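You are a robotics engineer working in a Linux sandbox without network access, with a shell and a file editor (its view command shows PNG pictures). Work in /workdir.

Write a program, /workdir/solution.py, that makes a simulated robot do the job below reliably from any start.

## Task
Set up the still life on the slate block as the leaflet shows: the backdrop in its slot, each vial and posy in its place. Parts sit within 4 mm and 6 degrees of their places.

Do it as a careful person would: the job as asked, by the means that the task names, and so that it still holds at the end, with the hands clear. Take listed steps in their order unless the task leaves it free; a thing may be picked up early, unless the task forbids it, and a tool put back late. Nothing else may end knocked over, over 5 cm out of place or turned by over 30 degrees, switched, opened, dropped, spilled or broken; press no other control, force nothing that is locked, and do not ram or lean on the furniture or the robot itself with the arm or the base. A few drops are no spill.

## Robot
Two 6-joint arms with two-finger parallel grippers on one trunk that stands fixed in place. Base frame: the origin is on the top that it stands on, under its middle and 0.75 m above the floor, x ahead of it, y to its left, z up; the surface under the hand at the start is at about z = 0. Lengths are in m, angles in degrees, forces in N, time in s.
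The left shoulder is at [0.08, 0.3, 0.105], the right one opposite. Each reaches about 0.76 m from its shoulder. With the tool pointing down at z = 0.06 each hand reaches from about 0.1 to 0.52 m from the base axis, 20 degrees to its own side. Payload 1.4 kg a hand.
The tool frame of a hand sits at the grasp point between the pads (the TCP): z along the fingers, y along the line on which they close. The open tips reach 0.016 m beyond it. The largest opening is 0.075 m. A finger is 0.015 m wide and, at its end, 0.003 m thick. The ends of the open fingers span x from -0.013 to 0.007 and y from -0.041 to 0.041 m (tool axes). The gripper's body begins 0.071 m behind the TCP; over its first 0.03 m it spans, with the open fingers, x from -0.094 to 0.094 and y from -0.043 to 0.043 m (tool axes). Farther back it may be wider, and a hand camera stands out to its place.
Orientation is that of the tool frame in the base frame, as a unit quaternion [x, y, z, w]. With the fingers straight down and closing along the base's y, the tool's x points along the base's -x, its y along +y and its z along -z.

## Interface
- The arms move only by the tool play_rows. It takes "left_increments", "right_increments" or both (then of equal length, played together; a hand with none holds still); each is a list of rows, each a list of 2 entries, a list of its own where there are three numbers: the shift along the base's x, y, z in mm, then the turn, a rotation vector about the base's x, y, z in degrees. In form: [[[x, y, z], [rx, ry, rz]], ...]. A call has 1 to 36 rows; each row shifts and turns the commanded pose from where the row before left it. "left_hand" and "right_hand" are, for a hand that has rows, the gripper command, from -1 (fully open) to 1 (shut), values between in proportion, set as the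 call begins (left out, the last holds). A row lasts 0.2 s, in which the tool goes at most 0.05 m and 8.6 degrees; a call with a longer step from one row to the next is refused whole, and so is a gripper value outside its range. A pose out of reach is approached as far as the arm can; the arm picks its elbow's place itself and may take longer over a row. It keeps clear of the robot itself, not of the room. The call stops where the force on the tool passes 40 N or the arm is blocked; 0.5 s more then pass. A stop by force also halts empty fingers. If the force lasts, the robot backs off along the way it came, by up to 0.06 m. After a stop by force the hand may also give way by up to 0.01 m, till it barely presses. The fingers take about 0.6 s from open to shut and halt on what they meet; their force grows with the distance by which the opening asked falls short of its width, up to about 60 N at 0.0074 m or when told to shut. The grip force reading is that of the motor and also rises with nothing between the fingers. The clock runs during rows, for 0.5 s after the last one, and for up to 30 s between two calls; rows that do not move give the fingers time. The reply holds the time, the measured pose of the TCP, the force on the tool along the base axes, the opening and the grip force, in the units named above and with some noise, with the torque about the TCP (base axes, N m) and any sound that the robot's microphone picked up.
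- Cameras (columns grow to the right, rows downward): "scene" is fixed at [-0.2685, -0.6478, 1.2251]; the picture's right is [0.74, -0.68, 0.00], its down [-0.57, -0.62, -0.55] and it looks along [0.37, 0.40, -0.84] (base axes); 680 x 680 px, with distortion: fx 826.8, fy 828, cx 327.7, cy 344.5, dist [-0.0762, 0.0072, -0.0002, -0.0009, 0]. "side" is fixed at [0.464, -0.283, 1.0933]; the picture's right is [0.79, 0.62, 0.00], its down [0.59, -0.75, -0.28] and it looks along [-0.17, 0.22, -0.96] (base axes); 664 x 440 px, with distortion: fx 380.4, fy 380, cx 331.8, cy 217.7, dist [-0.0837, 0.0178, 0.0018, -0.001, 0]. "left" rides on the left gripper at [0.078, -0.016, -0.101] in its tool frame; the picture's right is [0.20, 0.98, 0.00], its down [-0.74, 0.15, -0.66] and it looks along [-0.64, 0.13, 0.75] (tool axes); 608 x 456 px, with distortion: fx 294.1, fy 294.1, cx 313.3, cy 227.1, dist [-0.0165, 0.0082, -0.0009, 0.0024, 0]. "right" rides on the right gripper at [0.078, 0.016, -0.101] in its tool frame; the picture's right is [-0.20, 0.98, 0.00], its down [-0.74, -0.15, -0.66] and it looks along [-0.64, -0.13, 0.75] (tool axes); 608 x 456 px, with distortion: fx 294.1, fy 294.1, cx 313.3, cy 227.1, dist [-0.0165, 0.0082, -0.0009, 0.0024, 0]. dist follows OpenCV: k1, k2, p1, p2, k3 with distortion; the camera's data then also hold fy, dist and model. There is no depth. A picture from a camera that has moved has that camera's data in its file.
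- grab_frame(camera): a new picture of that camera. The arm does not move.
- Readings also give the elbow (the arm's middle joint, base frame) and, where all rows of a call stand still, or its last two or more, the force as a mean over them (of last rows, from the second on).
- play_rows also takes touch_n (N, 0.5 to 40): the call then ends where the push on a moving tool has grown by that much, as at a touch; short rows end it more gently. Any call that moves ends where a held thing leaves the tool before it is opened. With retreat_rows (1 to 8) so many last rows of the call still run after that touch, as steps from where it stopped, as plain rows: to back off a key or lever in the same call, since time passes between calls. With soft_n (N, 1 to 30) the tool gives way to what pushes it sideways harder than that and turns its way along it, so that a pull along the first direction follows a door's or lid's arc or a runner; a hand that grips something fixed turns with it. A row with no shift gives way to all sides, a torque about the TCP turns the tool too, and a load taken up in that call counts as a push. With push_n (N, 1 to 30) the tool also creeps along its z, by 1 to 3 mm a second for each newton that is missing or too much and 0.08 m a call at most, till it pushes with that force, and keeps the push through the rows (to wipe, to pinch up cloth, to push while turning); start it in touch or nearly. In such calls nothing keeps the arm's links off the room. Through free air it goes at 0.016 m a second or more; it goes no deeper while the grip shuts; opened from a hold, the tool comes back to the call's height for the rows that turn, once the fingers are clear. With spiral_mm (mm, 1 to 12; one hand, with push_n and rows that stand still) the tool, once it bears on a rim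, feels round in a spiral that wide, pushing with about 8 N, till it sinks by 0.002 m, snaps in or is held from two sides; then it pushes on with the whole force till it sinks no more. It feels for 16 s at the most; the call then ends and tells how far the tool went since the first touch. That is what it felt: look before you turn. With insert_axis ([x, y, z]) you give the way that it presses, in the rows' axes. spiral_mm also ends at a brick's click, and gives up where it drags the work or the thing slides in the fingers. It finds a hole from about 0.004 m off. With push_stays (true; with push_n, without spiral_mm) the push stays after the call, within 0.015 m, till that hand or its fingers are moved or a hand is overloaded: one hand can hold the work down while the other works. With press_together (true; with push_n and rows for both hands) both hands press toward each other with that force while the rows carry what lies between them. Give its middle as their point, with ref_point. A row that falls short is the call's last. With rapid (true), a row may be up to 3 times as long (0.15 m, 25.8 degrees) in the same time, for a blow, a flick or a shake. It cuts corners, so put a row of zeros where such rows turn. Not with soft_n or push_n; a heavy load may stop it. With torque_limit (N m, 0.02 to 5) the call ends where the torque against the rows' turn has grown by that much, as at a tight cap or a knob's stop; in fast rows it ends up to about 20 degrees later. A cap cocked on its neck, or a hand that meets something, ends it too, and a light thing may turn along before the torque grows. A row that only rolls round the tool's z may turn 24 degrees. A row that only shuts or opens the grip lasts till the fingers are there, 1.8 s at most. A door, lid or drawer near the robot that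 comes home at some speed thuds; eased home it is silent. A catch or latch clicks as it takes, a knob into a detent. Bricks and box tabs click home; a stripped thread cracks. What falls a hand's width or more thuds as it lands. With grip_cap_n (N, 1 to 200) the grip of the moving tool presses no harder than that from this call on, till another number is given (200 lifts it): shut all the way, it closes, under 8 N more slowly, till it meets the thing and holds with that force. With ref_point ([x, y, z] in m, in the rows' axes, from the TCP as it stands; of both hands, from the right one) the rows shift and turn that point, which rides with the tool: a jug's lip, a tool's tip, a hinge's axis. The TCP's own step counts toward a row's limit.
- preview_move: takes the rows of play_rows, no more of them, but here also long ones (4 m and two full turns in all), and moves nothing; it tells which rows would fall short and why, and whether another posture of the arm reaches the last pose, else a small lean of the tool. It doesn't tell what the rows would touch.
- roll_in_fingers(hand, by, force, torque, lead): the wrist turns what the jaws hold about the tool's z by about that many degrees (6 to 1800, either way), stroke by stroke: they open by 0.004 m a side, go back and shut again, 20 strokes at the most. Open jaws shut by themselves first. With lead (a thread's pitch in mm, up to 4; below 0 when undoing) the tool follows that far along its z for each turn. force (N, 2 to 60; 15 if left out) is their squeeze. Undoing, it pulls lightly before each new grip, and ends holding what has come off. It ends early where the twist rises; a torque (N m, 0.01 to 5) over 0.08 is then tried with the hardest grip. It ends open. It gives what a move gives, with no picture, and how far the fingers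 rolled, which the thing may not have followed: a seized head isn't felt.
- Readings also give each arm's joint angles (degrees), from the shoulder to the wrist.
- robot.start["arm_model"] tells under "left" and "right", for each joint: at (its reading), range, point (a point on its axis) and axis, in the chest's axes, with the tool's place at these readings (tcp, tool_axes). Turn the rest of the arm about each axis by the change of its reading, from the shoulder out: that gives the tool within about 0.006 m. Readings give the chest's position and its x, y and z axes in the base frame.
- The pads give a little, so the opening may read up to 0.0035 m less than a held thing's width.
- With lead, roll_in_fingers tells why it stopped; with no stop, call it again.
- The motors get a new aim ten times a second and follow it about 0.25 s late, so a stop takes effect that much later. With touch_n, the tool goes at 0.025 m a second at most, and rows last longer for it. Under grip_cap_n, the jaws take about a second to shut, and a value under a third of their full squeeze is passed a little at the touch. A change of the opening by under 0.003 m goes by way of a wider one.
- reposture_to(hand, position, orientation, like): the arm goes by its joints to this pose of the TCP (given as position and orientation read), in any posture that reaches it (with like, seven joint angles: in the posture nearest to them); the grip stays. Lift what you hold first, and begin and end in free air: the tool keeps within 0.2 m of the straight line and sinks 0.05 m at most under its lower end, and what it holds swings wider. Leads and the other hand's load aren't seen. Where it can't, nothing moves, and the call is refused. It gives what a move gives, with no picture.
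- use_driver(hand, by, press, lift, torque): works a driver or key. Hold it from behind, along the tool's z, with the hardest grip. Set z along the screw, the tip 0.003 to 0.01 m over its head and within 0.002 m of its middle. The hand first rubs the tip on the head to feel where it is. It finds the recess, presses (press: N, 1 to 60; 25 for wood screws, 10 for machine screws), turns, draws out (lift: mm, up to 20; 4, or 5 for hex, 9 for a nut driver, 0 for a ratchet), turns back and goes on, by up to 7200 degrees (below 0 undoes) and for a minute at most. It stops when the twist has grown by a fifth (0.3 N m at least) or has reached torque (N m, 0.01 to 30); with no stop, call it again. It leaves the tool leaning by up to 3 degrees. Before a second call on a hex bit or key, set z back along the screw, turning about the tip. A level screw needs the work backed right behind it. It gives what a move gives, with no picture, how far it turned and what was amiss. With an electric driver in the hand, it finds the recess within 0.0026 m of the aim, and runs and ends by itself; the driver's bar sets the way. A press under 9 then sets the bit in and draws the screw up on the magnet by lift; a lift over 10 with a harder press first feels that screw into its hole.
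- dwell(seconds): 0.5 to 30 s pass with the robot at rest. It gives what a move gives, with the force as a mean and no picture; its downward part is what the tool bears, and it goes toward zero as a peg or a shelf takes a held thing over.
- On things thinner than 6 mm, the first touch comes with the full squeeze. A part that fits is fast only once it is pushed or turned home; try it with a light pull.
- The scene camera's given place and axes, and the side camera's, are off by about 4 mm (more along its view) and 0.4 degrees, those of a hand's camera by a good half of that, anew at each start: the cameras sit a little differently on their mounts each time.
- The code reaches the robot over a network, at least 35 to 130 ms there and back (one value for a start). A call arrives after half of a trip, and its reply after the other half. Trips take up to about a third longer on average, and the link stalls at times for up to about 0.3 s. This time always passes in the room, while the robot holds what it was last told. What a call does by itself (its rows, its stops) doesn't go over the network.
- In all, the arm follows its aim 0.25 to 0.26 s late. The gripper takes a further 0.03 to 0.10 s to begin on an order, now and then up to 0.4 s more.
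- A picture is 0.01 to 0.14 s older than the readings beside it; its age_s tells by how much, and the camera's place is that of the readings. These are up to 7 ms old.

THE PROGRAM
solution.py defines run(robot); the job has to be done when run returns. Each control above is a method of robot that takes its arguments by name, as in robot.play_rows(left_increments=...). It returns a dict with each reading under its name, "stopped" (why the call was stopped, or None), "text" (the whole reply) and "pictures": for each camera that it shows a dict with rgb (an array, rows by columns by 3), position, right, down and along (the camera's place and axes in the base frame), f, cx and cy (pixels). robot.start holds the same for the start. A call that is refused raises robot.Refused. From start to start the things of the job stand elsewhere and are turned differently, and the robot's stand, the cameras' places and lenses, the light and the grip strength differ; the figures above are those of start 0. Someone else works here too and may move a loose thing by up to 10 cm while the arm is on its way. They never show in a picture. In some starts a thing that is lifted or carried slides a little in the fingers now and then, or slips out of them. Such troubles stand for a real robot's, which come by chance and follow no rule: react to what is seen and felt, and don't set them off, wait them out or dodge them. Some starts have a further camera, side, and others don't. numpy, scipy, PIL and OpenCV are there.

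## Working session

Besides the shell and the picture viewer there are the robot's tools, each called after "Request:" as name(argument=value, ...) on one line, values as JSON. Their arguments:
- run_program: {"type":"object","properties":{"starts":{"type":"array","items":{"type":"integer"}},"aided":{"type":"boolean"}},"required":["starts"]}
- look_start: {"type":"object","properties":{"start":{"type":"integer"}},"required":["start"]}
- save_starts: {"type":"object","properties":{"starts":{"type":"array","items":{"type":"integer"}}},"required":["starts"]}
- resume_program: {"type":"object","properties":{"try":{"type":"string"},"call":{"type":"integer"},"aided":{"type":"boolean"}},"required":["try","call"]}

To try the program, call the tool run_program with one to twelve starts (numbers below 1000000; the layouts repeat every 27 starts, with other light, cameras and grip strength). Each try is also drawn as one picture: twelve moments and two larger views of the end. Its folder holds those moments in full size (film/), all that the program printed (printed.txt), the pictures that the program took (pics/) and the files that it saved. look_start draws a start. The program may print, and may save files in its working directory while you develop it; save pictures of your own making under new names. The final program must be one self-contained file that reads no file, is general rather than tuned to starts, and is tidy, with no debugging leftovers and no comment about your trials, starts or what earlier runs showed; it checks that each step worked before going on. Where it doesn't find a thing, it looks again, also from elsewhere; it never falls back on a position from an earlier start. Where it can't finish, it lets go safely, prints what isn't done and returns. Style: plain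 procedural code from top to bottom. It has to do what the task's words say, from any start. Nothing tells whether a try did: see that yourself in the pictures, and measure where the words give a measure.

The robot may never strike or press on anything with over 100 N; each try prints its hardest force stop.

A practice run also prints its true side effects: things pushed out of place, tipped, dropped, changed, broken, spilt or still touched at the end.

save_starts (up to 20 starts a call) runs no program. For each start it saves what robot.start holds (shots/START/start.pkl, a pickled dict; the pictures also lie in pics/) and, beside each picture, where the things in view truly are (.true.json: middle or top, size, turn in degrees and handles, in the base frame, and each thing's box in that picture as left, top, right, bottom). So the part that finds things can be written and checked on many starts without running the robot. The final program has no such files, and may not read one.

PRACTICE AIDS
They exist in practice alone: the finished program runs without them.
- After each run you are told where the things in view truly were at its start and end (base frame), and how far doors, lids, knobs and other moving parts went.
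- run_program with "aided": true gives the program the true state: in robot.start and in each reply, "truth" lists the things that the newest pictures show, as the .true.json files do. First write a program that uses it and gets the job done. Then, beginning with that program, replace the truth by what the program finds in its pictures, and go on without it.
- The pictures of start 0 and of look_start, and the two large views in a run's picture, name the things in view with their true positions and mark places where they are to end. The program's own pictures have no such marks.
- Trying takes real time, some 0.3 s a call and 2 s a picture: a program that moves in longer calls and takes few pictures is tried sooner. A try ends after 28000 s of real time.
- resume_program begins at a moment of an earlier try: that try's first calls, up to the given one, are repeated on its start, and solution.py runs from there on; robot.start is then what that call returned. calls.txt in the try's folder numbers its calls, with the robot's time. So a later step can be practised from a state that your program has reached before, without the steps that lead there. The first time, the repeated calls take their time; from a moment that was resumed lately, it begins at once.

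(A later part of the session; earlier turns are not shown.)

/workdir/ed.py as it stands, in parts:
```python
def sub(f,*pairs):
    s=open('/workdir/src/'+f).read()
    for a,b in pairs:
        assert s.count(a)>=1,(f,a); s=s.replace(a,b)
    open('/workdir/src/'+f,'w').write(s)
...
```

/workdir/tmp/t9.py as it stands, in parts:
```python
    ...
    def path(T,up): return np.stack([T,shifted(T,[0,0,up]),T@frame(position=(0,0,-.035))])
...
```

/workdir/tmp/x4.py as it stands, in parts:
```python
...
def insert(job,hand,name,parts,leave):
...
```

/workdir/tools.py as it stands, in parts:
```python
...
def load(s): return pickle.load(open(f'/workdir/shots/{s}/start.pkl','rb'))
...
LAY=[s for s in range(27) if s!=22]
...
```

```bash
cd /workdir && cat src/f_move.py src/g_map.py
```

```text
from e_plan import *
# ---------------------------------------------------------------- moving

# Per joint: how far friction holds it back, how that and its sag grow with each N m of weight, and its N m a radian.
STICTION = np.radians([0.45, 0.43, 0.3, 0.6, 0.62, 0.63])
STICTION_UNDER_LOAD = np.radians([0, 0.095, 0.105, 0.25, 0.8, 0])
SAG = np.radians([0, 0.023, 0.027, 0.08, 0.55, 0])
MOST_DROOP = np.radians([0.4, 0.6, 0.6, 1.5, 1.5, 1.5])
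STIFFNESS = np.array([80, 80, 80, 10, 10, 10.0])
SWAY = np.array([1, 1, -1, 1, 1, 1])
LINK_MASS = ((0, 0, 0, 0), (1.47, 0, 0, 0.13), (0.98, 0.12, 0, 0.054), (0.47, 0.06, 0, 0.054), (0.4, 0, 0, 0), (0.7, 0.075, 0, -0.005))


def check(condition, trouble):
    if not condition:
        raise RuntimeError(trouble)


def weight_torques(hand, q):
    rotations, points, _ = chain(hand, q)
    weights = [(mass, points[k] + rotations[k] @ centre) for k, (mass, *centre) in enumerate(LINK_MASS)]
    moments = np.array([sum(mass * (centre - points[k]) for mass, centre in weights[k:]) for k in range(6)])
    return 9.81 * (np.cross(UP, moments) * [rotations[k][:, JOINT_AXIS[k]] for k in range(6)]).sum(1)


def joint_error(hand, q, trend, values):
    """How far the joints are from their readings: offset, play after the last motion, sag, and play under the weight."""
    torque = weight_torques(hand, q)
    return values[..., 0:6] + values[..., 6:12] * trend + values[..., 12:18] * torque + values[..., 18:24] * np.tanh(torque / 0.06)


def aim_for(job, hand, q, trend=0):
    """What to ask of the motors for a posture, and how far friction would hold each joint back from it."""
    torque = weight_torques(hand, q)
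    return (q - joint_error(hand, q, trend, arm_values(job, hand)) - SAG * torque + job["droop"][hand],
            STICTION + STICTION_UNDER_LOAD * abs(torque))


def motor_angles(hand, pose):
    return joints_for(hand, STAND[hand] @ pose)[0]


def motor_pose(hand, angles):
    return inverse(STAND[hand]) @ tool_pose(hand, angles)


def arm_values(job, hand):
    return job["value"][job["index"][hand]]


def tool_of(job, hand):
    return tool_pose(hand, job["q"][hand])


def take_readings(job, reply):
    job["reply"] = reply
    for hand in HANDS:
        job["read"][hand] = frame(Rotation.from_quat(reply[hand + "_orientation"]).as_matrix(), reply[hand + "_position"])
        angles = motor_angles(hand, job["read"][hand])
        job["q"][hand] = angles + joint_error(hand, angles, job["trend"][hand], arm_values(job, hand))
        job["width"][hand] = reply[hand + "_width"]


def send(job, hand, aims, **options):
    """Plays the rows that lead the commanded pose through these poses; tells why they were stopped, if so."""
    rows, before = [], job["aim"][hand]
    for aim in aims:
        shift, spin = 1000 * (aim - before)[:3, 3], np.degrees(turn_vector(aim[:3, :3] @ before[:3, :3].T))
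        count = int(max(np.linalg.norm(shift) / 48, np.linalg.norm(spin) / 8.4)) + 1
        shift, spin = (shift / count).round(1), (spin / count).round(2)
        rows += [[shift, spin]] * count
        before = frame(turn(np.radians(count * spin)) @ before[:3, :3], before[:3, 3] + 0.001 * count * shift)
    job["aim"][hand] = before
    for chunk in np.array_split(np.array(rows), -(-len(rows) // 36)):
        take_readings(job, job["robot"].play_rows(**{hand + "_increments": chunk.tolist()}, **options))
        if job["reply"]["stopped"]:
            job["aim"][hand] = job["read"][hand]
            break
    return job["reply"]["stopped"]


def follow(job, hand, postures, **options):
    """Goes through postures, one a row, aiming ahead by what the joints' friction holds back."""
    aims, before, trend = [], job["q"][hand], job["trend"][hand]
    for q in postures:
        trend, before = np.clip(trend + (q - before) / 0.004, -1, 1), q
        angles, stiction = aim_for(job, hand, q, trend)
        aims.append(angles + 0.9 * stiction * trend)
    job["trend"][hand] = trend
    return send(job, hand, motor_pose(hand, aims + [aims[-1], angles]), **options)


def paced(hand, way, step):
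    """Postures along a way, about a step of the tool apart, easing in and out."""
    line = np.vstack([between(a, b, 0.003) for a, b in zip(way, way[1:])])
    moves = six_of(inverse(tool_pose(hand, line[:-1])) @ tool_pose(hand, line[1:]))
    length = np.r_[0, np.cumsum(np.max([np.linalg.norm(moves[:, :3], axis=1), 0.33 * np.linalg.norm(moves[:, 3:], axis=1),
                                        0.25 * abs(np.diff(line, axis=0)).max(1)], 0) + 1e-9)]
    count = int(length[-1] / step) + 3
    steps = np.minimum(np.minimum(np.arange(count) + 1.0, count - 0.4 - np.arange(count)), 2.5)
    return np.array([np.interp(np.cumsum(steps) / steps.sum() * length[-1], length, angles) for angles in line.T]).T


def travel(job, hand, goal):
    """Brings the arm, with what it holds, to a posture by a way that is clear."""
    name, grip = job["held"].get(hand, (None, None))
    way = find_way(hand, job["q"][hand], goal, obstacles_for(job, hand, [name]), job["width"][hand],
                   load_of(name, grip) if name else NO_LOAD)
    check(way is not None, f"the {hand} arm has no clear way")
    job["droop"][hand] *= abs(goal - job["q"][hand]).max() < 0.5
    stopped = follow(job, hand, paced(hand, way, 0.03 if name else 0.04))
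    carry_along(job, hand)
    check(not stopped or abs(job["q"][hand] - goal).max() < 0.06, f"the {hand} arm was stopped: {stopped}")


def blend(a, b, count):
    share = np.arange(1, count + 1)[:, None] / count
    return frame(turn(share * turn_vector(b[:3, :3] @ a[:3, :3].T)) @ a[:3, :3], a[:3, 3] + share * (b - a)[:3, 3])


def glide(job, hand, pose, step=0.008, **options):
    """Moves the tool straight to a pose."""
    now = tool_of(job, hand)
    move = six_of(inverse(now) @ pose)
    count = int(max(np.linalg.norm(move[:3]), 0.2 * np.linalg.norm(move[3:])) / step) + 1
    stopped = follow(job, hand, joints_for(hand, blend(now, pose, count))[0], **options)
    carry_along(job, hand)
    return stopped


def settle(job, hand, pose, tolerance=0.0015, sway=1.4, point=(0, 0, 0)):
    """Frees the joints from their friction by a fading sway about the pose, until a point of the tool rests there."""
    q = joints_for(hand, pose)[0]
    job["trend"][hand] = np.zeros(6)
    for gain in (0.6, 0.5, 0.4, 0.3):
        angles, stiction = aim_for(job, hand, q)
        sizes = np.arange(sway, 0.3, -0.15)
        sizes = np.r_[np.repeat(sizes * (-1) ** np.arange(len(sizes))[::-1], 2), 0]
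        send(job, hand, motor_pose(hand, angles + np.outer(sizes, SWAY * stiction)))
        DEV.setdefault("settle", []).append((hand, gain, sway, q, job["q"][hand] - q))  # DEV
        job["droop"][hand] = np.clip(job["droop"][hand] + gain * (q - job["q"][hand]), -MOST_DROOP, MOST_DROOP)
        tool, sway = tool_of(job, hand), min(sway, 1.2)
        miss = np.r_[(apply(tool, point) - apply(pose, point)) * [1, 1, 0.5], 0.08 * six_of(inverse(pose) @ tool)[3:]]
        if np.linalg.norm(miss) < tolerance or force_on(job, hand) > 7:
            break
    carry_along(job, hand)


def bear(job, hand, poses, points, forces, sway=0.9):
    """Leads the tool through poses, swaying against the joints' friction, while it presses with forces at points."""
    q = joints_for(hand, poses)[0]
    rotations, origins, _ = chain(hand, q)
    torques = np.stack([(np.cross(rotation[:, :, axis], points - origin) * forces).sum(1)
                        for rotation, origin, axis in zip(rotations, origins, JOINT_AXIS)], 1)
    sizes = sway * np.resize([1, 1, -1, -1], len(q)) * np.minimum(np.arange(len(q))[::-1] / 3, 1)
    job["trend"][hand] = np.zeros(6)
    angles, stiction = aim_for(job, hand, q[-1])
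    send(job, hand, motor_pose(hand, angles + q - q[-1] + torques / STIFFNESS + np.outer(sizes, SWAY * stiction)))
    carry_along(job, hand)


def force_on(job, hand):
    return np.linalg.norm(job["reply"][hand + "_contact_force"])


def carry_along(job, hand):
    if hand in job["held"]:
        name, grip = job["held"][hand]
        job["world"][name] = tool_of(job, hand) @ inverse(grip)
        job["spots"].pop(name, None)


def set_fingers(job, hand, width, rows=2, **options):
    send(job, hand, [job["aim"][hand]] * rows, **{hand + "_hand": float(np.clip(1 - width / 0.0375, -1, 1))}, **options)
    return job["width"][hand]


def park(job, hand):
    if abs(job["q"][hand] - PARKED[hand]).max() > 0.1:
        travel(job, hand, PARKED[hand])


def lift_clear(job, hand):
    """Raises a hand straight up, leaning it outward only as far as the wrist needs, and draws it in."""
    way, start = [job["q"][hand]], tool_of(job, hand)
    leans = turn(np.outer(np.arange(0, 1.2, 0.02), about(2, way[0][0]) @ [0, -1, 0])) @ start[:3, :3]
    for z in np.arange(start[2, 3] + 0.02, 0.32, 0.02):
        q, room = joints_for(hand, frame(leans, np.r_[start[:2, 3], z]))
        if room.max() > 0.02:
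            way.append(q[np.argmax(room > 0.02)])
    check(not follow(job, hand, paced(hand, way + [np.r_[way[-1][0], LOOKOUT[1:]]], 0.03)), f"the {hand} arm can't rise")
from d_see import *
from f_move import *
# ---------------------------------------------------------------- one estimate of arms, cameras and things

# What is unknown of an arm: its joints' offsets, play and sag, its camera's mount and its foot.
ARM_DOUBT = 0.001 * np.array([9, 9, 9, 35, 35, 35, 2, 1, 1, 1, 1, 1.3, 0.01, 1.3, 1, 12, 10, 4, 0.01, 3, 1, 2, 2, 2,
                              2.2, 2.2, 2.2, 3.5, 3.5, 3.5, 6, 4, 4, 8, 12, 7])
MOUNT_PART, STAND_PART = slice(24, 30), slice(30, 36)
FIXED_CAMERA_DOUBT = np.array([0.004, 0.004, 0.007, 0.007, 0.007, 0.007])
HAND_VIEW_DOUBT = np.array([0.0004] * 3 + [0.0015] * 3)
STANDING_DOUBT = {"block": (0.01, 0.01, 1e-5, 1e-5, 1e-5, 0.06), "board": (0.01, 0.01, 0.0005, 0.02, 0.002, 0.08),
                  "vial": (0.01, 0.01, 0.0003, 0.002, 0.002, 1e-5), "posy": (0.001, 0.01, 0.01, 0.05, 0.015, 1e-5)}


def new_unknowns(job, doubt):
    doubt, first = np.array(doubt, float), len(job["value"])
    job["value"], job["doubt"] = np.r_[job["value"], 0 * doubt], np.r_[job["doubt"], doubt]
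    job["spread"] = block_diag(job["spread"], np.diag(doubt ** 2))
    return first + np.arange(len(doubt))


def middle_of(name):
    return UP * {"board": BOARD_HEIGHT / 2, "block": BLOCK_TOP, "posy": 0.08}.get(kind_of(name), VIAL_HEIGHT.get(name, 0) / 2)


def expect(job, name, pose, doubt=None, hinge=None):
    """From now on the thing is taken to rest near this pose, within the doubt (shift and turn about the hinge)."""
    job["world"][name] = pose
    job["spots"][name] = {"pose": pose, "hinge": frame(position=middle_of(name)) if hinge is None else hinge,
                          "index": new_unknowns(job, STANDING_DOUBT[kind_of(name)] if doubt is None else doubt)}


def spot_pose(job, spot):
    return spot["pose"] @ spot["hinge"] @ nudge(job["value"][spot["index"]]) @ inverse(spot["hinge"])


def camera_pose(view, values):
    name = view["name"]
    if name not in HANDS:
        return view["read"] @ nudge(values)
    foot = frame(position=FOOT[name])
    tool = motor_pose(name, view["angles"] + joint_error(name, view["angles"], view["trend"], values))
    return foot @ nudge(values[..., STAND_PART]) @ inverse(foot) @ tool @ view["mount"] @ nudge(values[..., MOUNT_PART] + values[..., len(ARM_DOUBT):])


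def take_view(job, name, picture=None):
    view = make_view(name, picture or job["robot"].grab_frame(camera=name)["pictures"][name])
    view["index"] = job["index"][name]
    if name in HANDS:
        view["index"] = np.r_[view["index"], new_unknowns(job, HAND_VIEW_DOUBT)]
        view["angles"], view["trend"] = motor_angles(name, view["read"] @ inverse(MOUNT[name])), job["trend"][name]
        view["mount"] = MOUNT[name]
    values = job["value"][view["index"]]
    view["pose"] = camera_pose(view, values)
    view["slopes"] = six_of(inverse(view["pose"]) @ camera_pose(view, values + 1e-6 * np.eye(len(values)))).T / 1e-6
    mask_robot(view, job["q"], job["width"], MOUNT[name] @ nudge(values[MOUNT_PART]) if name in HANDS else None)
    for old in job["views"][:-40]:
        del old["rgb"], old["free"]
    job["views"] = job["views"][-40:] + [view]
    return view


def slopes_of(view, spot, seen):
    """How a thing's pose before a camera changes with the unknowns, and which these are."""
    return np.hstack([adjoint(spot["hinge"]), -adjoint(inverse(seen)) @ view["slopes"]]), np.r_[spot["index"], view["index"]]


def blockers_for(job, names):
    return [solid for other, pose in job["world"].items() if other not in (*names, "table", "unseen") for solid in solids(other, pose)]


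def sight(job, view, name):
    """Looks for a thing where it is expected: 1 if it is there (and noted), -1 if not, 0 if the view can't tell."""
    spot, pose, blockers = job["spots"][name], job["world"][name], blockers_for(job, [name])
    slopes, index = slopes_of(view, spot, inverse(view["pose"]) @ pose)
    spread = slopes @ job["spread"][np.ix_(index, index)] @ slopes.T + np.diag([0.0005] * 3 + [0.003] * 3) ** 2
    local = apply(inverse(view["pose"]) @ pose, middle_of(name))
    if local[2] < 0.3 * np.linalg.norm(local) or match([view], name, pose[None], 0.004)[1][0] < 0.1:
        return 0
    starts = [pose]
    if np.sqrt(np.trace(spread[:3, :3])) * view["f"][0] / local[2] > 2:
        starts.append(search([view], name, pose[None], 2 * np.linalg.cholesky(spread), gap=0.008)[0])
    found = max((fit(view, name, pose, 4 * spread, blockers, start) for start in starts), key=lambda f: f["hits"] * f["share"])
    job.setdefault("log", []).append((name, view, found))  # DEV
    if found["visible"] < (50 if name in ("block", "board") else 18):
        return 0
    if found["share"] < 0.55:
        return -1 if found["share"] < 0.4 else 0
    seen = inverse(view["pose"]) @ found["pose"]
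    depth = np.r_[local @ seen[:3, :3] * (0.04 if name in COLUMN else 0.003), 0, 0, 0]
    flaws = adjoint(frame(position=middle_of(name))) * ([0.1] * 3 + [8 if name in COLUMN else 1] * 3) * local[2] / view["f"][0]
    noise = np.outer(depth, depth) + flaws @ flaws.T
    weight = found["information"] @ np.linalg.inv(np.eye(6) + noise @ found["information"])
    job["sightings"].append({"view": view, "spot": spot, "seen": seen, "weight": weight, "rest": found["rest"], "trust": 1.0})
    job["sightings"][-1]["name"] = name  # DEV
    return 1


def adjust(job):
    """Solves for all unknowns so that they best explain all sightings; those that don't agree lose their trust."""
    value = job["value"]
    for round_ in range(4):
        matrix, pull = np.diag(job["doubt"] ** -2), value / job["doubt"] ** 2
        for note in job["sightings"]:
            view, spot = note["view"], note["spot"]
            if "slopes" not in note:
                note["slopes"], note["index"] = slopes_of(view, spot, note["seen"])
            miss = six_of(inverse(view["pose"] @ note["seen"]) @ spot_pose(job, spot)) + note["rest"]
            if round_:
                note["trust"] = 1 / (1 + miss @ note["weight"] @ miss / 16)
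            weighted = note["trust"] * note["slopes"].T @ note["weight"]
            matrix[np.ix_(note["index"], note["index"])] += weighted @ note["slopes"]
            pull[note["index"]] += weighted @ miss
        value -= np.linalg.solve(matrix, pull)
        for view in {id(view): view for view in job["views"] + [note["view"] for note in job["sightings"]]}.values():
            view["pose"] = camera_pose(view, value[view["index"]])
    job["spread"] = np.linalg.inv(matrix)
    job["world"].update({name: spot_pose(job, spot) for name, spot in job["spots"].items()})
    for hand in HANDS:
        foot = frame(position=FOOT[hand])
        STAND[hand] = foot @ nudge(arm_values(job, hand)[STAND_PART]) @ inverse(foot)
        JOINT_OFFSET[hand] = arm_values(job, hand)[:6]
    take_readings(job, job["reply"])


def look(job, camera, names=None):
    """Takes a picture and tells for each thing whether it is where it is expected."""
    view = take_view(job, camera)
    verdicts = {name: sight(job, view, name) for name in names or job["spots"]}
    adjust(job)
    for note in job["sightings"]:
        for name in verdicts:
            if note["view"] is view and note["spot"] is job["spots"][name] and note["trust"] < 0.12:
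                verdicts[name] = -1
    return verdicts


def find(job, name, views):
    """Searches the views for a thing anywhere on the table; it counts as found once its outline fits."""
    old = {key: dict(job[key]) for key in ("world", "spots")}
    for pose, doubt in candidates(views, name, job["world"]["table"]):
        count = len(job["sightings"])
        expect(job, name, pose, doubt)
        if name == "board":
            job["world"]["holder"] = holder_of(pose)
        verdicts = [sight(job, view, name) for view in views]
        if verdicts.count(1) >= max(2, verdicts.count(-1) + 1):
            adjust(job)
            return True
        del job["sightings"][count:]
    job.update(old)
    return False


def viewpoints(job, hand, names, points, near, far):
    """Postures from which a hand's camera sees these points of things: the postures, the eyes and the share in sight."""
    count, middle = 12000, np.mean(points, 0)
    along = unit(RANDOM.normal(size=(count, 3)))
    along[:, 2] = -abs(along[:, 2])
    right = unit(np.cross(RANDOM.normal(size=(count, 3)), along))
    axes = np.stack([right, np.cross(along, right), along], -1)
    cameras = frame(axes @ about(1, RANDOM.uniform(-0.4, 0.4, count)) @ about(0, RANDOM.uniform(-0.45, -0.25, count)),
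                    middle - along * RANDOM.uniform(near, far, (count, 1)))
    q, room = joints_for(hand, cameras @ inverse(MOUNT[hand]))
    q, cameras = q[room > 0.06][:1500], cameras[room > 0.06][:1500]
    if len(q):
        clear = clearance(hand, q, obstacles_for(job, hand), job["width"][hand]) > 0.03
        q, cameras = q[clear], cameras[clear]
    eyes = cameras[:, :3, 3]
    x, y, z = np.moveaxis((points - eyes[:, None]) @ cameras[:, :3, :3], -1, 0)
    in_picture = (abs(x) < 0.93 * z) & (y > -0.7 * z) & (y < np.maximum(-0.2 * z, abs(x) - 0.45 * z))
    unhidden = in_sight(eyes[:, None], points, blockers_for(job, names) + body_solids(hand, job["q"][OTHER[hand]]))
    return q, eyes, (in_picture & unhidden).mean(1)


def outline_points(job, name):
    points = np.vstack([stroke_[0] for stroke_ in rough_outline(name)])
    return apply(job["world"][name], points[points[:, 2] < (0.125 if name in POSIES else 1)])


def survey(job):
    """Finds the table and all things from high up, looking again from elsewhere for those not seen at first."""
    for camera in job["fixed"]:
        take_view(job, camera, job["robot"].start["pictures"][camera])
    for hand in HANDS:
        lift_clear(job, hand)
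    for hand, inward in zip(HANDS, (-1, 1)):
        set_fingers(job, hand, 0.03, 1)
        for angle in (1.2, 0.6, 0.0):
            travel(job, hand, LOOKOUT + inward * np.array([angle, 0, 0, 0, 0, 1.7]))
            for camera in [hand] + job["fixed"] * (angle > 1):
                take_view(job, camera)
    job["world"]["unseen"] = np.eye(4)
    for _ in range(6):
        if find_all(job):
            del job["world"]["unseen"]
            return
        look_around(job)
    check(False, "not found: " + ", ".join(name for name in THINGS if name not in job["world"]))


def find_all(job):
    world, views = job["world"], job["views"]
    fixed = [view for view in views if view["name"] not in HANDS]
    world["table"] = find_table(views)[0]
    if "block" not in world and not (find(job, "block", fixed) and anchor(job, views) or find(job, "block", views)):
        return False
    world["table"] = find_table(views)[0]
    for name in ("leaflet", "rest"):
        world[name] = find_anywhere(views, name, world["table"])[0]
    for name in THINGS:
        if name not in world:
            find(job, name, views)
    return all(name in world for name in THINGS)


def anchor(job, views):
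    for view in views:
        if view["name"] in HANDS and sight(job, view, "block") > 0:
            adjust(job)
    return True


def look_around(job, near=None):
    """More pictures of the table, or of the part of it near a point, with both hands and the fixed cameras."""
    for hand in 2 * [hand for hand in HANDS if hand not in job["held"]]:
        point = FOOT[hand] + RANDOM.uniform((0.1, -0.3, 0), (0.5, 0.3, 0)) if near is None else (near + RANDOM.normal(0, 0.05, 3)) * [1, 1, 0]
        q, eyes, share = viewpoints(job, hand, THINGS, point[None] + 0.04 * UP, 0.3, 0.6)
        if len(q):
            travel(job, hand, q[np.argmax(share + unit(eyes - point)[:, 2])])
            look(job, hand)
    for camera in job["fixed"]:
        look(job, camera)


def calibrate(job):
    """Views the block and the board from very different postures, which shows how each arm is off."""
    for hand in HANDS:
        used = [job["q"][hand]]
        for name in ("block", "board", "block", "block", "orange", "block", "teal", "block", "block"):
            for near, far in ((0.2, 0.33), (0.3, 0.5)):
                q, _, share = viewpoints(job, hand, [name], outline_points(job, name), near + 0.06 * (name == "board"), far)
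                q = q[share > 0.65]
                if len(q) > 15:
                    apart = np.linalg.norm((q[:, None] - np.array(used)) * [1, 1, 1, 1, 1, 0.6], axis=2)
                    used.append(q[np.argmax(apart.min(1) - 0.25 * apart[:, -1])])
                    travel(job, hand, used[-1])
                    look(job, hand)
                    break
        park(job, hand)
    job["sightings"] = []
    for view in job["views"]:
        for name in THINGS:
            sight(job, view, name)
    adjust(job)
    for name in ("table", "leaflet", "rest"):
        job["world"][name] = search(job["views"], name, job["world"][name][None], np.diag([0.02, 0.02, 0, 0, 0, 0.05]))[0]
    job["world"]["holder"] = holder_of(job["world"]["board"])


def begin(robot):
    job = {"robot": robot, "fixed": [name for name in robot.start["pictures"] if name not in HANDS],
           "value": np.zeros(0), "doubt": np.zeros(0), "spread": np.zeros((0, 0)), "index": {},
           "views": [], "sightings": [], "spots": {}, "world": {}, "held": {}, "done": set(),
           "read": {}, "q": {}, "width": {}, "trend": {hand: np.zeros(6) for hand in HANDS},
           "droop": {hand: np.zeros(6) for hand in HANDS}}
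    for hand in HANDS:
        STAND[hand], JOINT_OFFSET[hand] = np.eye(4), np.zeros(6)
        job["index"][hand] = new_unknowns(job, ARM_DOUBT)
    for camera in job["fixed"]:
        job["index"][camera] = new_unknowns(job, FIXED_CAMERA_DOUBT)
    take_readings(job, robot.start)
    job["aim"] = dict(job["read"])
    return job
```

```bash
cd /workdir && cat src/h_hand.py tmp/x4.py tmp/x2.py dev.py build.py
```

```text
from g_map import *
# ---------------------------------------------------------------- taking, passing and setting down

HELD_DOUBT = (0.008, 0.001, 0.008, 0.012, 0.1, 0.012)
SQUEEZE = {"board": 200, "vial": 200, "posy": 12}

# A part enters its opening edge first. Each stage gives its rows; that edge's offset from its end place (x, y, z in mm);
# the part's lean toward that edge (x, y in degrees); and the push on it (x, y, z in N).
LEADING_EDGE = {"board": (BOARD_HALF, BOARD_THICK / 2), "vial": (VIAL_RADIUS,) * 2, "posy": (STEM_RADIUS,) * 2}
STAGES = {"board": [(0, -5, -1.1, 6, 3.5, 7, 0, 0, 0), (6, -5, -1.1, -2, 3.5, 7, 0, 0, -0.6), (10, -5, 1, -4, 3.5, 7, 0, 1, -1),
                    (8, 1, 0, -6, 3.5, 0, 1, 0, 0), (10, 1, 0, -12, 0, 0, 1, 0, 0), (2, 0, 0, -12, 0, 0, 0, 0, 0)],
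          "vial": [(0, -2.5, -2.5, 5, 10, 10, 0, 0, 0), (6, -2.5, -2.5, -3, 10, 10, 0, 0, -0.7), (12, 1, 1, -5, 10, 10, 1.8, 1.8, -0.5),
                   (12, 1, 1, -10, 0, 0, 0.8, 0.8, -0.5), (4, 0, 0, -12, 0, 0, 0, 0, 0)],
          "posy": [(0, -0.5, -0.5, 6, 3, 3, 0, 0, 0), (6, -0.5, -0.5, -3, 3, 3, 0, 0, 0), (8, 2, 2, -5, 3, 3, 0.5, 0.5, 0),
                   (8, 0, 0, -10, 0, 0, 0, 0, 0), (6, -1, -1, -12, 0, 0, 0, 0, 0)]}


def squared(grip):
    """The grip as the shut fingers make it: the part midway between them and square to them."""
    grip = flat_frame(0, 0, np.pi / 2 - yaw_of(grip[:3, 1])) @ grip
    return frame(about(1, -np.arctan2(grip[0, 2], -grip[2, 2])) @ np.diag([-1.0, 1, -1]), grip[:3, 3] * [1, 0, 1])


def holding(job, hand, name):
    return abs(job["width"][hand] + 0.0015 - THICKNESS[kind_of(name)]) < 0.0035


def reach_and_grip(job, name, choice):
    hand, planned = choice["hand"], job["world"][name]
    set_fingers(job, hand, OPENING[kind_of(name)], 1)
    travel(job, hand, joints_for(hand, choice["away"])[0])
    verdict = look(job, hand)[name]
    for camera in job["fixed"]:
        verdict = verdict or look(job, camera)[name]
    check(verdict >= 0, f"{name} is no longer where it was")
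    change = job["world"][name] @ inverse(planned)
    target = change @ choice["parts"][0] @ choice["grip"]
    log(name, "verdict", verdict, "change", mm(target, choice["parts"][0] @ choice["grip"]), "away miss", mm(tool_of(job, hand), change @ choice["away"]))  # DEV
    if np.linalg.norm((tool_of(job, hand) - change @ choice["away"])[:3, 3]) > 0.004:
        settle(job, hand, change @ choice["away"], 0.003)
    check(not glide(job, hand, target), f"the {hand} hand met something on its way to {name}")
    log("  glide miss", mm(tool_of(job, hand), target))  # DEV
    settle(job, hand, target, 0.002, 1.2)
    log("  settle miss", mm(tool_of(job, hand), target))  # DEV
    set_fingers(job, hand, THICKNESS[kind_of(name)] + 0.005, 1)
    set_fingers(job, hand, 0.0, 4, grip_cap_n=SQUEEZE[kind_of(name)])
    log("  width", job["width"][hand], job["reply"][hand + "_grasp_force"], "miss", mm(tool_of(job, hand), target))  # DEV
    job["held"][hand] = name, squared(inverse(job["world"][name]) @ tool_of(job, hand))
    check(holding(job, hand, name), f"the {hand} hand didn't get hold of {name}")


def let_go(job, hand, away):
    name, grip = job["held"].pop(hand)
    set_fingers(job, hand, THICKNESS[kind_of(name)] + 0.003, 2)
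    set_fingers(job, hand, LETTING_GO[kind_of(name)], 2)
    check(not glide(job, hand, away), f"the {hand} hand met something on leaving {name}")


def watch(job, hand, name, pose, posture):
    """Brings the other hand to where it sees a part that this hand is going to hold at a pose, best from the side."""
    watcher = OTHER[hand]
    then = dict(job, q={**job["q"], hand: posture}, world={**job["world"], name: pose})
    points = outline_points(then, name)
    points = points[points[:, 2] < pose[2, 3] + 0.13]
    points = np.vstack([points, outline_points(then, VIAL_OF.get(name, "block"))[::3]])
    q, eyes, share = viewpoints(then, watcher, [name, VIAL_OF.get(name, "block")], points, 0.16, 0.45)
    if len(q):
        offsets = eyes - points.mean(0)
        merit = (3 * share + abs(unit(offsets) @ tool_pose(hand, posture)[:3, 1]) - 3 * np.linalg.norm(offsets, axis=1)
                 - 0.3 * np.linalg.norm((q - job["q"][watcher]) * JOINT_LEVER, axis=1)
                 - 9 * (clearance(watcher, q, obstacles_for(job, watcher), job["width"][watcher]) < 0.03))
        travel(job, watcher, q[merit.argmax()])


def measure_grip(job, hand, cameras):
    name, grip = job["held"][hand]
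    expect(job, name, tool_of(job, hand) @ inverse(grip), HELD_DOUBT, grip)
    verdicts = [look(job, camera, (name, "block")) for camera in cameras]
    job["held"][hand] = name, inverse(job["world"][name]) @ tool_of(job, hand)
    log("  measured", verdicts, "in tool", job["value"][job["spots"][name]["index"]] * MM, "sd", np.sqrt(np.diag(job["spread"]))[job["spots"][name]["index"]] * MM)  # DEV


def hand_over(job, giver):
    name, grip = job["held"][giver]
    plan = plan_handover(job, giver, name, squared(grip))
    check(plan["score"] > TIGHT, f"{name} can't be passed to the other hand")
    travel(job, giver, joints_for(giver, plan["parts"][0] @ grip)[0])
    planned = job["world"][name] @ inverse(plan["parts"][0])
    expect(job, name, job["world"][name], HELD_DOUBT, grip)
    reach_and_grip(job, name, dict(plan, parts=planned @ plan["parts"], away=planned @ plan["away"]))
    let_go(job, giver, job["world"][name] @ shifted(grip, plan["leave"]))
    travel(job, giver, PARKED[giver])


def set_in(job, hand, choice):
    name, grip = job["held"][hand]
    block = job["world"]["block"]
    above = choice["parts"][-1]
    posture = joints_for(hand, above @ grip)[0]
    watch(job, hand, name, above, posture)
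    travel(job, hand, posture)
    settle(job, hand, above @ grip, 0.004)
    expect(job, "block", block, (0.002, 0.002, 1e-5, 1e-5, 1e-5, 0.01))
    measure_grip(job, hand, [OTHER[hand], hand] + job["fixed"][:1])
    change = job["world"]["block"] @ inverse(block)
    job["todo"] = hand, name, change @ choice["parts"], inverse(choice["parts"][0] @ choice["grip"]) @ choice["away"]  # DEV
    save(job, name)  # DEV
    insert(job, *job["todo"])


def entries(job, hand, mouth):
    """The roomiest ways to offer the held part to its opening: row by row its poses, leading edge and push."""
    name, grip = job["held"][hand]
    obstacles, stages, found = obstacles_for(job, hand, [name]), np.array(STAGES[kind_of(name)]), []
    rows = np.array([np.interp(np.arange(stages[:, 0].sum() + 1), stages[:, 0].cumsum(), column) for column in stages.T[1:]]).T
    headings = about(2, np.radians(np.arange(45, 405, 45)))[:, :2, 0]
    for heading in np.sign(headings[::2]) if name == "board" else headings:
        edge, way = np.r_[heading * LEADING_EDGE[kind_of(name)], 0], np.r_[heading, 1]
        for share in (1, 0.7, 0.4):
            leans = turn(np.cross(UP, np.radians(rows[:, 3:6]) * np.r_[share * heading, 0]))
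            edges = mouth @ frame(leans, edge + 0.001 * rows[:, :3] * way)
            poses = edges @ frame(position=-edge)
            score = room_score(hand, *joints_for(hand, poses[::3] @ grip), obstacles, job["width"][hand])
            found.append((min(score, 0.01) * (0.5 + share) + 0.01 * score, poses, edges[:, :3, 3], rows[:, 5:] * way @ mouth[:3, :3].T))
    found.sort(key=lambda entry: -entry[0])
    return [entry[1:] for entry in found if entry[0] >= found[0][0] - 0.0025]


def depth_of(job, name, pose):
    return -apply(inverse(pose), job["world"][name][:3, 3])[2]


def insert(job, hand, name, parts, leave):
    grip = job["held"][hand][1]
    mouth = parts[-1] @ frame(position=-HOVER * UP)
    ways = entries(job, hand, mouth)
    for attempt in range(6):
        poses, edges, pushes = ways[attempt and RANDOM.integers(len(ways))]
        glide(job, hand, poses[0] @ grip)
        settle(job, hand, poses[0] @ grip, 0.0016, 1.2, apply(inverse(poses[0] @ grip), edges[0]))
        log("  hover", (six_of(inverse(poses[0]) @ job["world"][name]) * MM).round(1), "heading", (apply(inverse(mouth), edges[-1]) * 1000).round(1))  # DEV
        bear(job, hand, poses[1:] @ grip, edges[1:], pushes[1:])
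        log("  offer", len(ways), (six_of(inverse(mouth) @ job["world"][name]) * MM).round(1))  # DEV
        if depth_of(job, name, mouth) > 0.006:
            steps = [poses[-1], *parts[-2::-1]]
            line = np.concatenate([blend(a, b, int(np.linalg.norm((a - b)[:3, 3]) / 0.003) + 2) for a, b in zip(steps, steps[1:])] + [parts[[0] * 5]])
            bear(job, hand, line @ grip, line[:, :3, 3], -UP * (name not in POSIES))
            log("  deep", (six_of(inverse(parts[0]) @ job["world"][name]) * MM).round(1))  # DEV
            if depth_of(job, name, parts[0]) > -0.006:
                break
        glide(job, hand, parts[-1] @ grip, 0.004)
    else:
        log("  FAILED")  # DEV
    look(job, OTHER[hand])
    let_go(job, hand, tool_of(job, hand) @ leave)
    job["world"][name] = place_of(name, job["world"]["block"])
    for camera in [OTHER[hand], hand] + job["fixed"]:
        look(job, camera)
    job["done"].add(name)


def put_down(job, hand, pose):
    name, grip = job["held"][hand]
    choice = rate(job, hand, name, pose, grip[None])[0]
    check(choice["score"] > 0, f"{name} can't be put down there")
    travel(job, hand, joints_for(hand, choice["parts"][1] @ grip)[0])
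    settle(job, hand, shifted(choice["parts"][0], 0.012 * UP) @ grip, 0.003)
    glide(job, hand, shifted(choice["parts"][0], -0.001 * UP) @ grip, 0.003)
    log("  down", mm(job["world"][name], choice["parts"][0]))
    let_go(job, hand, choice["away"])
    expect(job, name, pose)
    log("  seen", look(job, hand)[name], job["value"][job["spots"][name]["index"]] * MM)


def bring(job, name):
    score, choice, spot = plan_transfer(dict(job, q=PARKED), name)
    check(score > 0, f"no grip brings {name} to its place")
    hand = choice["hand"]
    log("PLAN", name, round(score, 3), hand, gs(choice["grip"]), None if spot is None else spot[:3, 3])  # DEV
    park(job, OTHER[hand])
    reach_and_grip(job, name, choice)
    check(not glide(job, hand, shifted(tool_of(job, hand), 0.03 * UP), 0.005), f"{name} didn't come free")
    if spot is not None:
        return put_down(job, hand, spot)
    for _ in range(3):
        choice = rate(dict(job, q=PARKED), hand, name, place_of(name, job["world"]["block"]), job["held"][hand][1][None], True)[0]
        if choice["score"] > 0.4 * score or name != "board":
            break
        hand_over(job, hand)
        hand = OTHER[hand]
    check(choice["score"] > 0, f"{name} can't be set in with this grip")
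    set_in(job, hand, choice)
def lead(job,hand,mouth,edge,way,keys):
    keys=np.array(keys,float); grip=job['held'][hand][1]
    rows=np.array([np.interp(np.arange(1,keys[:,0].sum()+1),keys[:,0].cumsum(),c) for c in keys.T[1:]]).T
    E=mouth@frame(turn(np.cross(UP,np.radians(rows[:,3:6])*[1,1,0]@way)),edge+.001*rows[:,:3]@way)
    return E@frame(position=-edge)@grip,E[:,:3,3],rows[:,5:]@way@mouth[:3,:3].T
def trial(job,hand,name,mouth,R,final=False):
    grip=job['held'][hand][1]; obs=obstacles_for(job,hand,[name]); board=name=='board'
    for _ in range(60):
        if board:
            hx,hy=R.choice((-1,1),2); way=np.diag([hx,hy,1.]); edge=np.array([.09,.0015,0])@way; lx=4; ly=R.choice((2,7)); down=R.choice((1,2.)); amp=R.choice((.6,1.2))*down; bx,by=-5,-.7
        else:
            way=about(2,R.uniform(0,6.3)); edge=np.array([.01,0,0])@way; lx=R.choice((0,6,12)); ly=0; down=R.choice((1.5,3)); amp=R.choice((.5,1.))*down; bx,by=-lx/6,0; hx=hy=0
            if final and lx==0: continue
        P=lead(job,hand,mouth,edge,way,[(0,bx,by,5,lx,ly,0,0,0),(1,bx,by,5,lx,ly,0,0,0),(1,0,0,-8,lx,ly,0,0,0)])[0]
        if room_score(hand,*joints_for(hand,P),obs,job['width'][hand])>.006: break
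    err=R.normal(0,.8,2)*(not final); M=mouth@frame(position=np.r_[err,0]/1000)
    at=lambda:((apply(inverse(mouth)@job['world'][name],edge)-edge)@way.T*1000).round(1)
    go=lambda keys:(bear(job,hand,*lead(job,hand,M,edge,way,keys)),at())[1]
    P,E,_=lead(job,hand,M,edge,way,[(0,bx,by,5,lx,ly,0,0,0),(1,bx,by,5,lx,ly,0,0,0)])
    glide(job,hand,P[0]); settle(job,hand,P[0],.0022,1.2,apply(inverse(P[0]),E[0])); out=[at()]
    out.append(go([(0,bx,by,5,lx,ly,0,0,0),(4,bx,by,-1,lx,ly,0,0,0),(4,bx,by,-3,lx,ly,0,0,-down)]))
    if board:
        if out[-1][2]>-5: out.append(go([(0,bx,0,-3,lx,ly,0,0,-down)]+[(1,bx,0,-3,lx,ly,0,amp*(.3+.7*k/24)*(.25+np.sin(k*np.pi/6)),-down) for k in range(1,25)]))
        else: out.append(out[-1])
        out.append(go([(0,bx,0,-5,lx,ly,0,0,-down),(4,bx,0,-8,lx,0,0,0,0),(7,3,0,-8,lx,0,.3,0,0)]))
        out.append(go([(0,3,0,-8,lx,0,.3,0,0),(12,2,0,-13,0,0,.4,0,0),(3,0,0,-14,0,0,0,0,0)]))
    else:
        if out[-1][2]>-6: out.append(go([(0,bx,0,-3,lx,0,0,0,-down)]+[(1,0,0,-3,lx,0,*(amp*(.3+.7*k/24)*np.array([lx/30+np.cos(k*np.pi/4),np.sin(k*np.pi/4)])),-down) for k in range(1,25)]))
        else: out.append(out[-1])
        f=amp*(.4 if lx else 0)
        out.append(go([(0,0,0,-3,lx,0,f,0,-down),(10,0,0,-8,0,0,f,0,-down),(3,0,0,-12,0,0,0,0,-1)]))
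    ok=depth_of(job,name,mouth)>.007 and out[-1][2]<-6
    DEV.setdefault('trials',[]).append(dict(name=name,ok=ok,hx=hx,hy=hy,lx=lx,ly=ly,down=down,amp=amp/down,err=err@way[:2,:2].T,out=out,call=DEV['calls'],wrist=apply(grip,(-.044,0,-.166))[0]*hx))
    log('T',name,int(ok),hx,hy,lx,ly,down,amp,err.round(1),*out)
    return ok
_insert=insert
def insert(job,hand,name,parts,leave):
    if name in POSIES: return _insert(job,hand,name,parts,leave)
    R=np.random.default_rng(); grip=job['held'][hand][1]; mouth=parts[-1]@frame(position=-HOVER*UP); N=7 if name=='board' else 3
    for k in range(N+7):
        if trial(job,hand,name,mouth,R,k>=N) and k>=N: break
        glide(job,hand,parts[-1]@grip,.005)
    line=np.concatenate([blend(mouth@frame(position=-.012*UP),parts[0],4),parts[[0]*5]]); bear(job,hand,line@grip,line[:,:3,3],-UP)
    log("  deep",(six_of(inverse(parts[0])@job["world"][name])*MM).round(1))
    let_go(job,hand,tool_of(job,hand)@leave); job['world'][name]=place_of(name,job['world']['block']); look(job,OTHER[hand]); job['done'].add(name)
def run(robot):
    job=begin(Wrap(robot))
    try:
        survey(job); calibrate(job); save(job,'cal')
        for names in (('board',),VIALS,POSIES):
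            while set(names)-job['done']:
                name=next_part(dict(job,q=PARKED),[n for n in names if n not in job['done']])
                for k in range(3):
                    if name not in job['done']: bring(job,name)
                job['done'].add(name); save(job,'after'+name)
        for h in HANDS: park(job,h)
    except Exception as e:
        log('TROUBLE',traceback.format_exc()[-600:]); print(e)
    for c in job['fixed']+list(HANDS): take_view(job,c)
    save(job,'end')
import resource, pickle, time, os, traceback
np.set_printoptions(precision=2,suppress=True,linewidth=190)
DEV={'calls':0,'n':0}
def log(*a):
    with open('dev.txt','a') as f: print('[%d %.0fs cpu%.0f]'%(DEV['calls'],DEV.get('clock',0),time.process_time()),*a,file=f)
class Wrap:
    def __init__(s,r): s.r=r; s.start=r.start; s.Refused=r.Refused
    def __getattr__(s,k):
        def f(**kw):
            out=getattr(s.r,k)(**kw); DEV['calls']+=1; DEV['clock']=out.get('clock',DEV.get('clock',0))
            if out.get('truth'): DEV['truth']=out['truth']
            with open('calls.pkl','ab') as g: pickle.dump((DEV['calls'],k,kw,{a:b for a,b in out.items() if a!='pictures'}),g)
            if out.get('stopped'): log('STOPPED',out['stopped'])
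            return out
        return f
_make_view=make_view
def make_view(name,picture):
    v=_make_view(name,picture); DEV['n']+=1; os.makedirs('v',exist_ok=True)
    v['file']='v/%03d_%s.png'%(DEV['n'],name); v['call']=DEV['calls']; v['dir']=os.getcwd()
    cv2.imwrite(v['file'],np.asarray(picture['rgb'],np.uint8)[...,::-1]); return v
_mask=mask_robot
def mask_robot(view,joints,widths,mount):
    view['robot']=(dict(joints),dict(widths),mount); _mask(view,joints,widths,mount); DEV.setdefault('views',[]).append(view)
def save(job,tag):
    maps=[(v,{k:v.pop(k) for k in('rgb','free') if k in v}) for v in DEV['views']]
    pickle.dump(({k:x for k,x in job.items() if k!='robot'},STAND,JOINT_OFFSET,DEV),open('job_%03d_%s.pkl'%(DEV['calls'],tag),'wb'))
    for v,m in maps: v.update(m)
    log('saved',tag,'MB',resource.getrusage(0).ru_maxrss//1024)
def revive(v):
    v['rgb']=cv2.imread(v['dir']+'/'+v['file'])[...,::-1].copy(); v['number']=next(VIEW_NUMBERS); _mask(v,*v['robot'])
def restore(robot,path):
    job,a,b,c=pickle.load(open(path,'rb')); STAND.update(a); JOINT_OFFSET.update(b); DEV.update(c); job['robot']=robot
    for v in job['views']: revive(v)
    if robot: take_readings(job,{k:v for k,v in robot.start.items() if k!='pictures'}) if 'left_position' in robot.start else None
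    return job
_sight=sight
def sight(job,view,name):
    n=len(job.get('log',[])); r=_sight(job,view,name)
    if len(job.get('log',[]))>n:
        f=job['log'][-1][2]; f['verdict']=r
        with open('sight.txt','a') as g: print(DEV['calls'],view['file'],name,r,f['hits'],f['visible'],file=g)
    return r
MM=np.array([1e3]*3+[57.3]*3)
def mm(a,b): return np.r_[(a-b)[:3,3]*1e3,np.degrees(turn_vector(a[:3,:3]@b[:3,:3].T))].round(1)
def gs(g): return '(%d,%d,%d)'%(g[0,3]*1000,g[2,3]*1000,round(np.degrees(np.arctan2(g[0,2],-g[2,2]))))
import glob,re,sys
parts=[]
for f in sorted(glob.glob('/workdir/src/[a-z]_*.py')):
    s=re.sub(r'^from [a-z]_\w+ import \*\n','',open(f).read(),flags=re.M)
    if len(sys.argv)==1: s=re.sub(r'^.*# DEV\n','',s,flags=re.M)
    parts.append(s.strip('\n'))
for f in sys.argv[1:]: parts.append(open(f).read())
open('/workdir/solution.py','w').write('\n\n\n'.join(parts)+'\n')
compile(open('/workdir/solution.py').read(),'solution.py','exec')
```

```bash
cd /workdir && cat tmp/t15.py an.py fake.py ed.py; OMP_NUM_THREADS=1 /usr/bin/time -v python tmp/t15.py 0 1 2>&1 | egrep -v '^\s+(Average|Page|Swaps|File|Socket|Signals|Vol|Invol|Major|Minor)' | tail -40
```

```text
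# dry run on start pictures only
import sys,os; sys.path[:0]=['/workdir']
from tools import load,true_world,perr,mont
exec(open('/workdir/solution.py').read())
os.makedirs('/workdir/tmp/dry',exist_ok=True); os.chdir('/workdir/tmp/dry')
class R: Refused=KeyError
for s in map(int,sys.argv[1:]):
    r=R(); r.start=load(s); job=begin(Wrap(r)); W=true_world(s); t=time.time()
    for c in r.start['pictures']: take_view(job,c,r.start['pictures'][c])
    print(s,find_all(job),' '.join('%s %d/%d'%(n,*perr(n,job['world'][n],W[n])) for n in W if n in job['world']),'%.1fs'%(time.time()-t))
    print('   ',' '.join('%s/%s:%d/%d'%(n[:3],v['name'][:2],f['hits'],f['visible']) for n,v,f in job['log']))
import sys,os,glob; sys.path[:0]=['/workdir']
from tools import load,true_world,perr,mont
import re as _re
for _f in sorted(glob.glob('/workdir/src/[a-z]_*.py')): exec(compile(_re.sub(r'^from [a-z]_\w+ import \*','',open(_f).read(),flags=_re.M),_f,'exec'))
exec(open('/workdir/dev.py').read())
os.makedirs('/workdir/tmp/dry',exist_ok=True); os.chdir('/workdir/tmp/dry')
def calls(run):
    out=[]
    with open('/workdir/runs/%s/calls.pkl'%run,'rb') as f:
        while True:
            try: out.append(pickle.load(f))
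            except EOFError: return out
def getjob(run,tag='end'): return restore(None,sorted(glob.glob('/workdir/runs/%s/job_*%s*.pkl'%(run,tag)))[-1])
def img(v): return np.ascontiguousarray(cv2.imread(v['dir']+'/'+v['file'])[...,::-1])
def overlay(v,name,pose,size=300,text=''):
    S=fine_outline(name,pose,v); P=np.vstack([s[0] for s in S]); uv=project(v,apply(pose,P)); im=img(v)
    ok=(uv>0).all(1)&(uv<im.shape[1::-1]).all(1)
    if not ok.any(): return np.zeros((size,size,3),np.uint8)
    c=(uv[ok].min(0)+uv[ok].max(0))/2; r=max((uv[ok].max(0)-uv[ok].min(0)).max()*.6,15); k=size/2/r
    A=np.array([[k,0,size/2-k*c[0]],[0,k,size/2-k*c[1]]]); out=cv2.warpAffine(im,A,(size,size),flags=cv2.INTER_CUBIC)
    if 'rgb' not in v: revive(v)
    _,e,_,seen,found=trace(v,inverse(v['pose'])@pose,S,2)
    for p,q,s,f in zip(uv[ok],e[ok],seen[ok],found[ok]):
        col=(0,0,255) if not s else (0,255,0) if f and np.linalg.norm(p-q)<.9 else (255,0,0)
        cv2.circle(out,tuple(np.round((A@np.r_[p,1])*8).astype(int).tolist()),8,col,-1,cv2.LINE_AA,3)
    cv2.putText(out,text,(2,12),0,.42,(255,255,0),1); return out
# kinematic stand-in with oracle sight: catches crashes and planning failures
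import sys,os; sys.path[:0]=['/workdir']
from tools import load,full_world,LAY
exec(compile(open('/workdir/solution.py').read(),'/workdir/solution.py','exec'))
os.makedirs('/workdir/tmp/dry',exist_ok=True); os.chdir('/workdir/tmp/dry')
class Fake:
    Refused=KeyError
    def __init__(s,n):
        s.start=load(n); s.r={k:v for k,v in s.start.items() if k!='pictures'}; s.W=full_world(n); s.r['stopped']=None; s.r['text']=''; s.pics=0; s.worst=1
        s.T={h:frame(Rotation.from_quat(s.r[h+'_orientation']).as_matrix(),s.r[h+'_position']) for h in HANDS}; s.q={h:motor_angles(h,s.T[h]) for h in HANDS}
    def play_rows(s,**kw):
        for h in HANDS:
            rows=kw.get(h+'_increments',[]); assert len(rows)<=36
            for d,r in rows:
                assert np.linalg.norm(d)<50 and np.linalg.norm(r)<8.6
                s.T[h]=frame(turn(np.radians(r))@s.T[h][:3,:3],s.T[h][:3,3]+np.array(d)/1000); s.r['clock']+=.2
                q=motor_angles(h,s.T[h]); t=weight_torques(h,q); D=STICTION+STICTION_UNDER_LOAD*abs(t); q=q+SAG*t; s.q[h]=np.clip(s.q[h],q-.85*D,q+.85*D)
            if h+'_hand' in kw: s.r[h+'_width']=(1-kw[h+'_hand'])*.0375 or THICKNESS[kind_of(CUR[0])]-.001
            T=motor_pose(h,s.q[h]); s.r[h+'_position']=T[:3,3]; s.r[h+'_orientation']=Rotation.from_matrix(T[:3,:3]).as_quat()
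        s.r['clock']+=.6; return dict(s.r)
CUR=[None]; Wrap=lambda r:r
def save(*a): pass
LOGS=[]
def log(*a): LOGS.append(a)
def take_view(job,*a): job['robot'].pics+=1
def find_all(job):
    for n,P in job['robot'].W.items():
        if n in THINGS: expect(job,n,P)
        else: job['world'][n]=P
    return True
def sight(job,v,n): return 1
def adjust(job): pass
def search(v,n,p,*a,**k): return p[0],1
_rg=reach_and_grip
def reach_and_grip(job,name,*a): CUR[0]=name; return _rg(job,name,*a)
_fw=find_way
def find_way(*a):
    t=time.time(); w=_fw(*a)
    if time.time()-t>2 or w is None: print('   slow way %.1fs'%(time.time()-t),CUR,w is not None,sys._getframe(2).f_code.co_name,clearance(a[0],np.array(a[1:3]),*a[3:])*1000)
    return w
for s in (LAY[int(sys.argv[1])::2] if len(sys.argv)==2 else map(int,sys.argv[2:])):
    f=Fake(s); t=time.time(); LOGS.clear(); run(f); print(s,'clock %d pics %d cpu %d plans %d'%(f.r['clock'],f.pics,time.time()-t,sum(a[0]=='PLAN' for a in LOGS)),[a[1:] for a in LOGS if a[0]=='TROUBLE'],'MB',resource.getrusage(0).ru_maxrss//1024,flush=True)
    if sys.argv[1]=='v': [print(*a) for a in LOGS]
def sub(f,*pairs):
    s=open('/workdir/src/'+f).read()
    for a,b in pairs:
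        assert s.count(a)>=1,(f,a); s=s.replace(a,b)
    open('/workdir/src/'+f,'w').write(s)
def fn(f,name,text):
    s=open('/workdir/src/'+f).read()+'\n\n'
    i=s.index('\ndef '+name+'(')+1; j=s.index('\n\n\n',i)+3
    s=s[:i]+(text.strip('\n')+'\n\n\n' if text.strip() else '')+s[j:]
    open('/workdir/src/'+f,'w').write(s.rstrip('\n')+'\n')
bash: line 88: /usr/bin/time: No such file or directory
```

```bash
cd /workdir && echo "print('MB',resource.getrusage(0).ru_maxrss//1024)" >> tmp/t15.py; python build.py dev.py tmp/x4.py tmp/x2.py; OMP_NUM_THREADS=1 python tmp/t15.py 0 1 2>&1 | tail; free -m; du -sh runs; df -h /workdir | tail -1
```

```text
0 False block 5/0 board 8/0 green 7/0 pink 7/0 blue 6/0 yellow 7/0 orange 8/0 teal 7/0 holder 17/0 5.1s
    blo/sc:22/26 blo/si:85/86 blo/sc:22/26 blo/ri:114/132 blo/si:85/86 boa/sc:129/138 boa/le:5/5 boa/si:106/140 blu/sc:41/41 blu/si:35/41 ora/sc:41/41 ora/si:39/41 gre/sc:40/41 gre/si:33/41 yel/sc:53/67 yel/si:61/62 tea/sc:63/67 tea/ri:55/67 tea/si:51/57 pin/sc:60/67 pin/si:58/62
1 True block 1/0 board 3/0 green 2/0 pink 1/0 blue 1/0 yellow 1/0 orange 2/0 teal 3/0 rest 4/0 holder 4/1 leaflet 1/0 5.6s
    blo/sc:160/160 blo/si:121/121 boa/sc:170/180 boa/si:138/140 blu/sc:41/41 blu/si:37/39 ora/sc:38/41 ora/si:40/41 gre/sc:35/41 gre/si:37/41 yel/sc:41/49 yel/ri:44/67 yel/si:63/67 tea/sc:57/67 tea/ri:46/52 tea/si:0/0 pin/sc:11/21 pin/ri:60/67 pin/si:20/20
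MB 185
               total        used        free      shared  buff/cache   available
Mem:            3984         364        3225          13         615        3619
Swap:              0           0           0
830M	runs
/dev/vda        252G  2.5G   79G   4% /
```

```bash
cd /workdir && python - <<'E'
from ed import *
sub('g_map.py',("""    job.update(old)
    return False""","""    for key, entries_before in old.items():
        job[key].clear()
        job[key].update(entries_before)
    return False"""))
E
python build.py dev.py tmp/x4.py tmp/x2.py; OMP_NUM_THREADS=1 python tmp/t15.py 0 2>&1 | tail -3; OMP_NUM_THREADS=1 python fake.py x 10; python - <<'E'
import sys; sys.path.insert(0,'/workdir')
from tools import *
print([s for s in range(40) if s!=22 and 'side' not in load(s)['pictures']]); print(LAY)
E
```

```text
0 False block 4/0 green 5/0 pink 5/0 blue 4/0 yellow 5/0 orange 5/0 teal 5/0 rest 9/0 leaflet 12/1 4.8s
    blo/sc:22/26 blo/si:85/86 blo/sc:22/26 blo/ri:114/132 blo/si:85/86 boa/sc:2/15 boa/si:29/77 blu/sc:41/41 blu/si:34/41 ora/sc:41/41 ora/si:38/41 gre/sc:40/41 gre/si:33/41 yel/sc:53/67 yel/si:61/62 tea/sc:64/67 tea/ri:55/67 tea/si:52/58 pin/sc:60/67 pin/si:59/62
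MB 176
10 clock 854 pics 81 cpu 12 plans 7 [] MB 114
[]
[0, 1, 2, 3, 4, 5, 6, 7, 8, 9, 10, 11, 12, 13, 14, 15, 16, 17, 18, 19, 20, 21, 23, 24, 25, 26]
```

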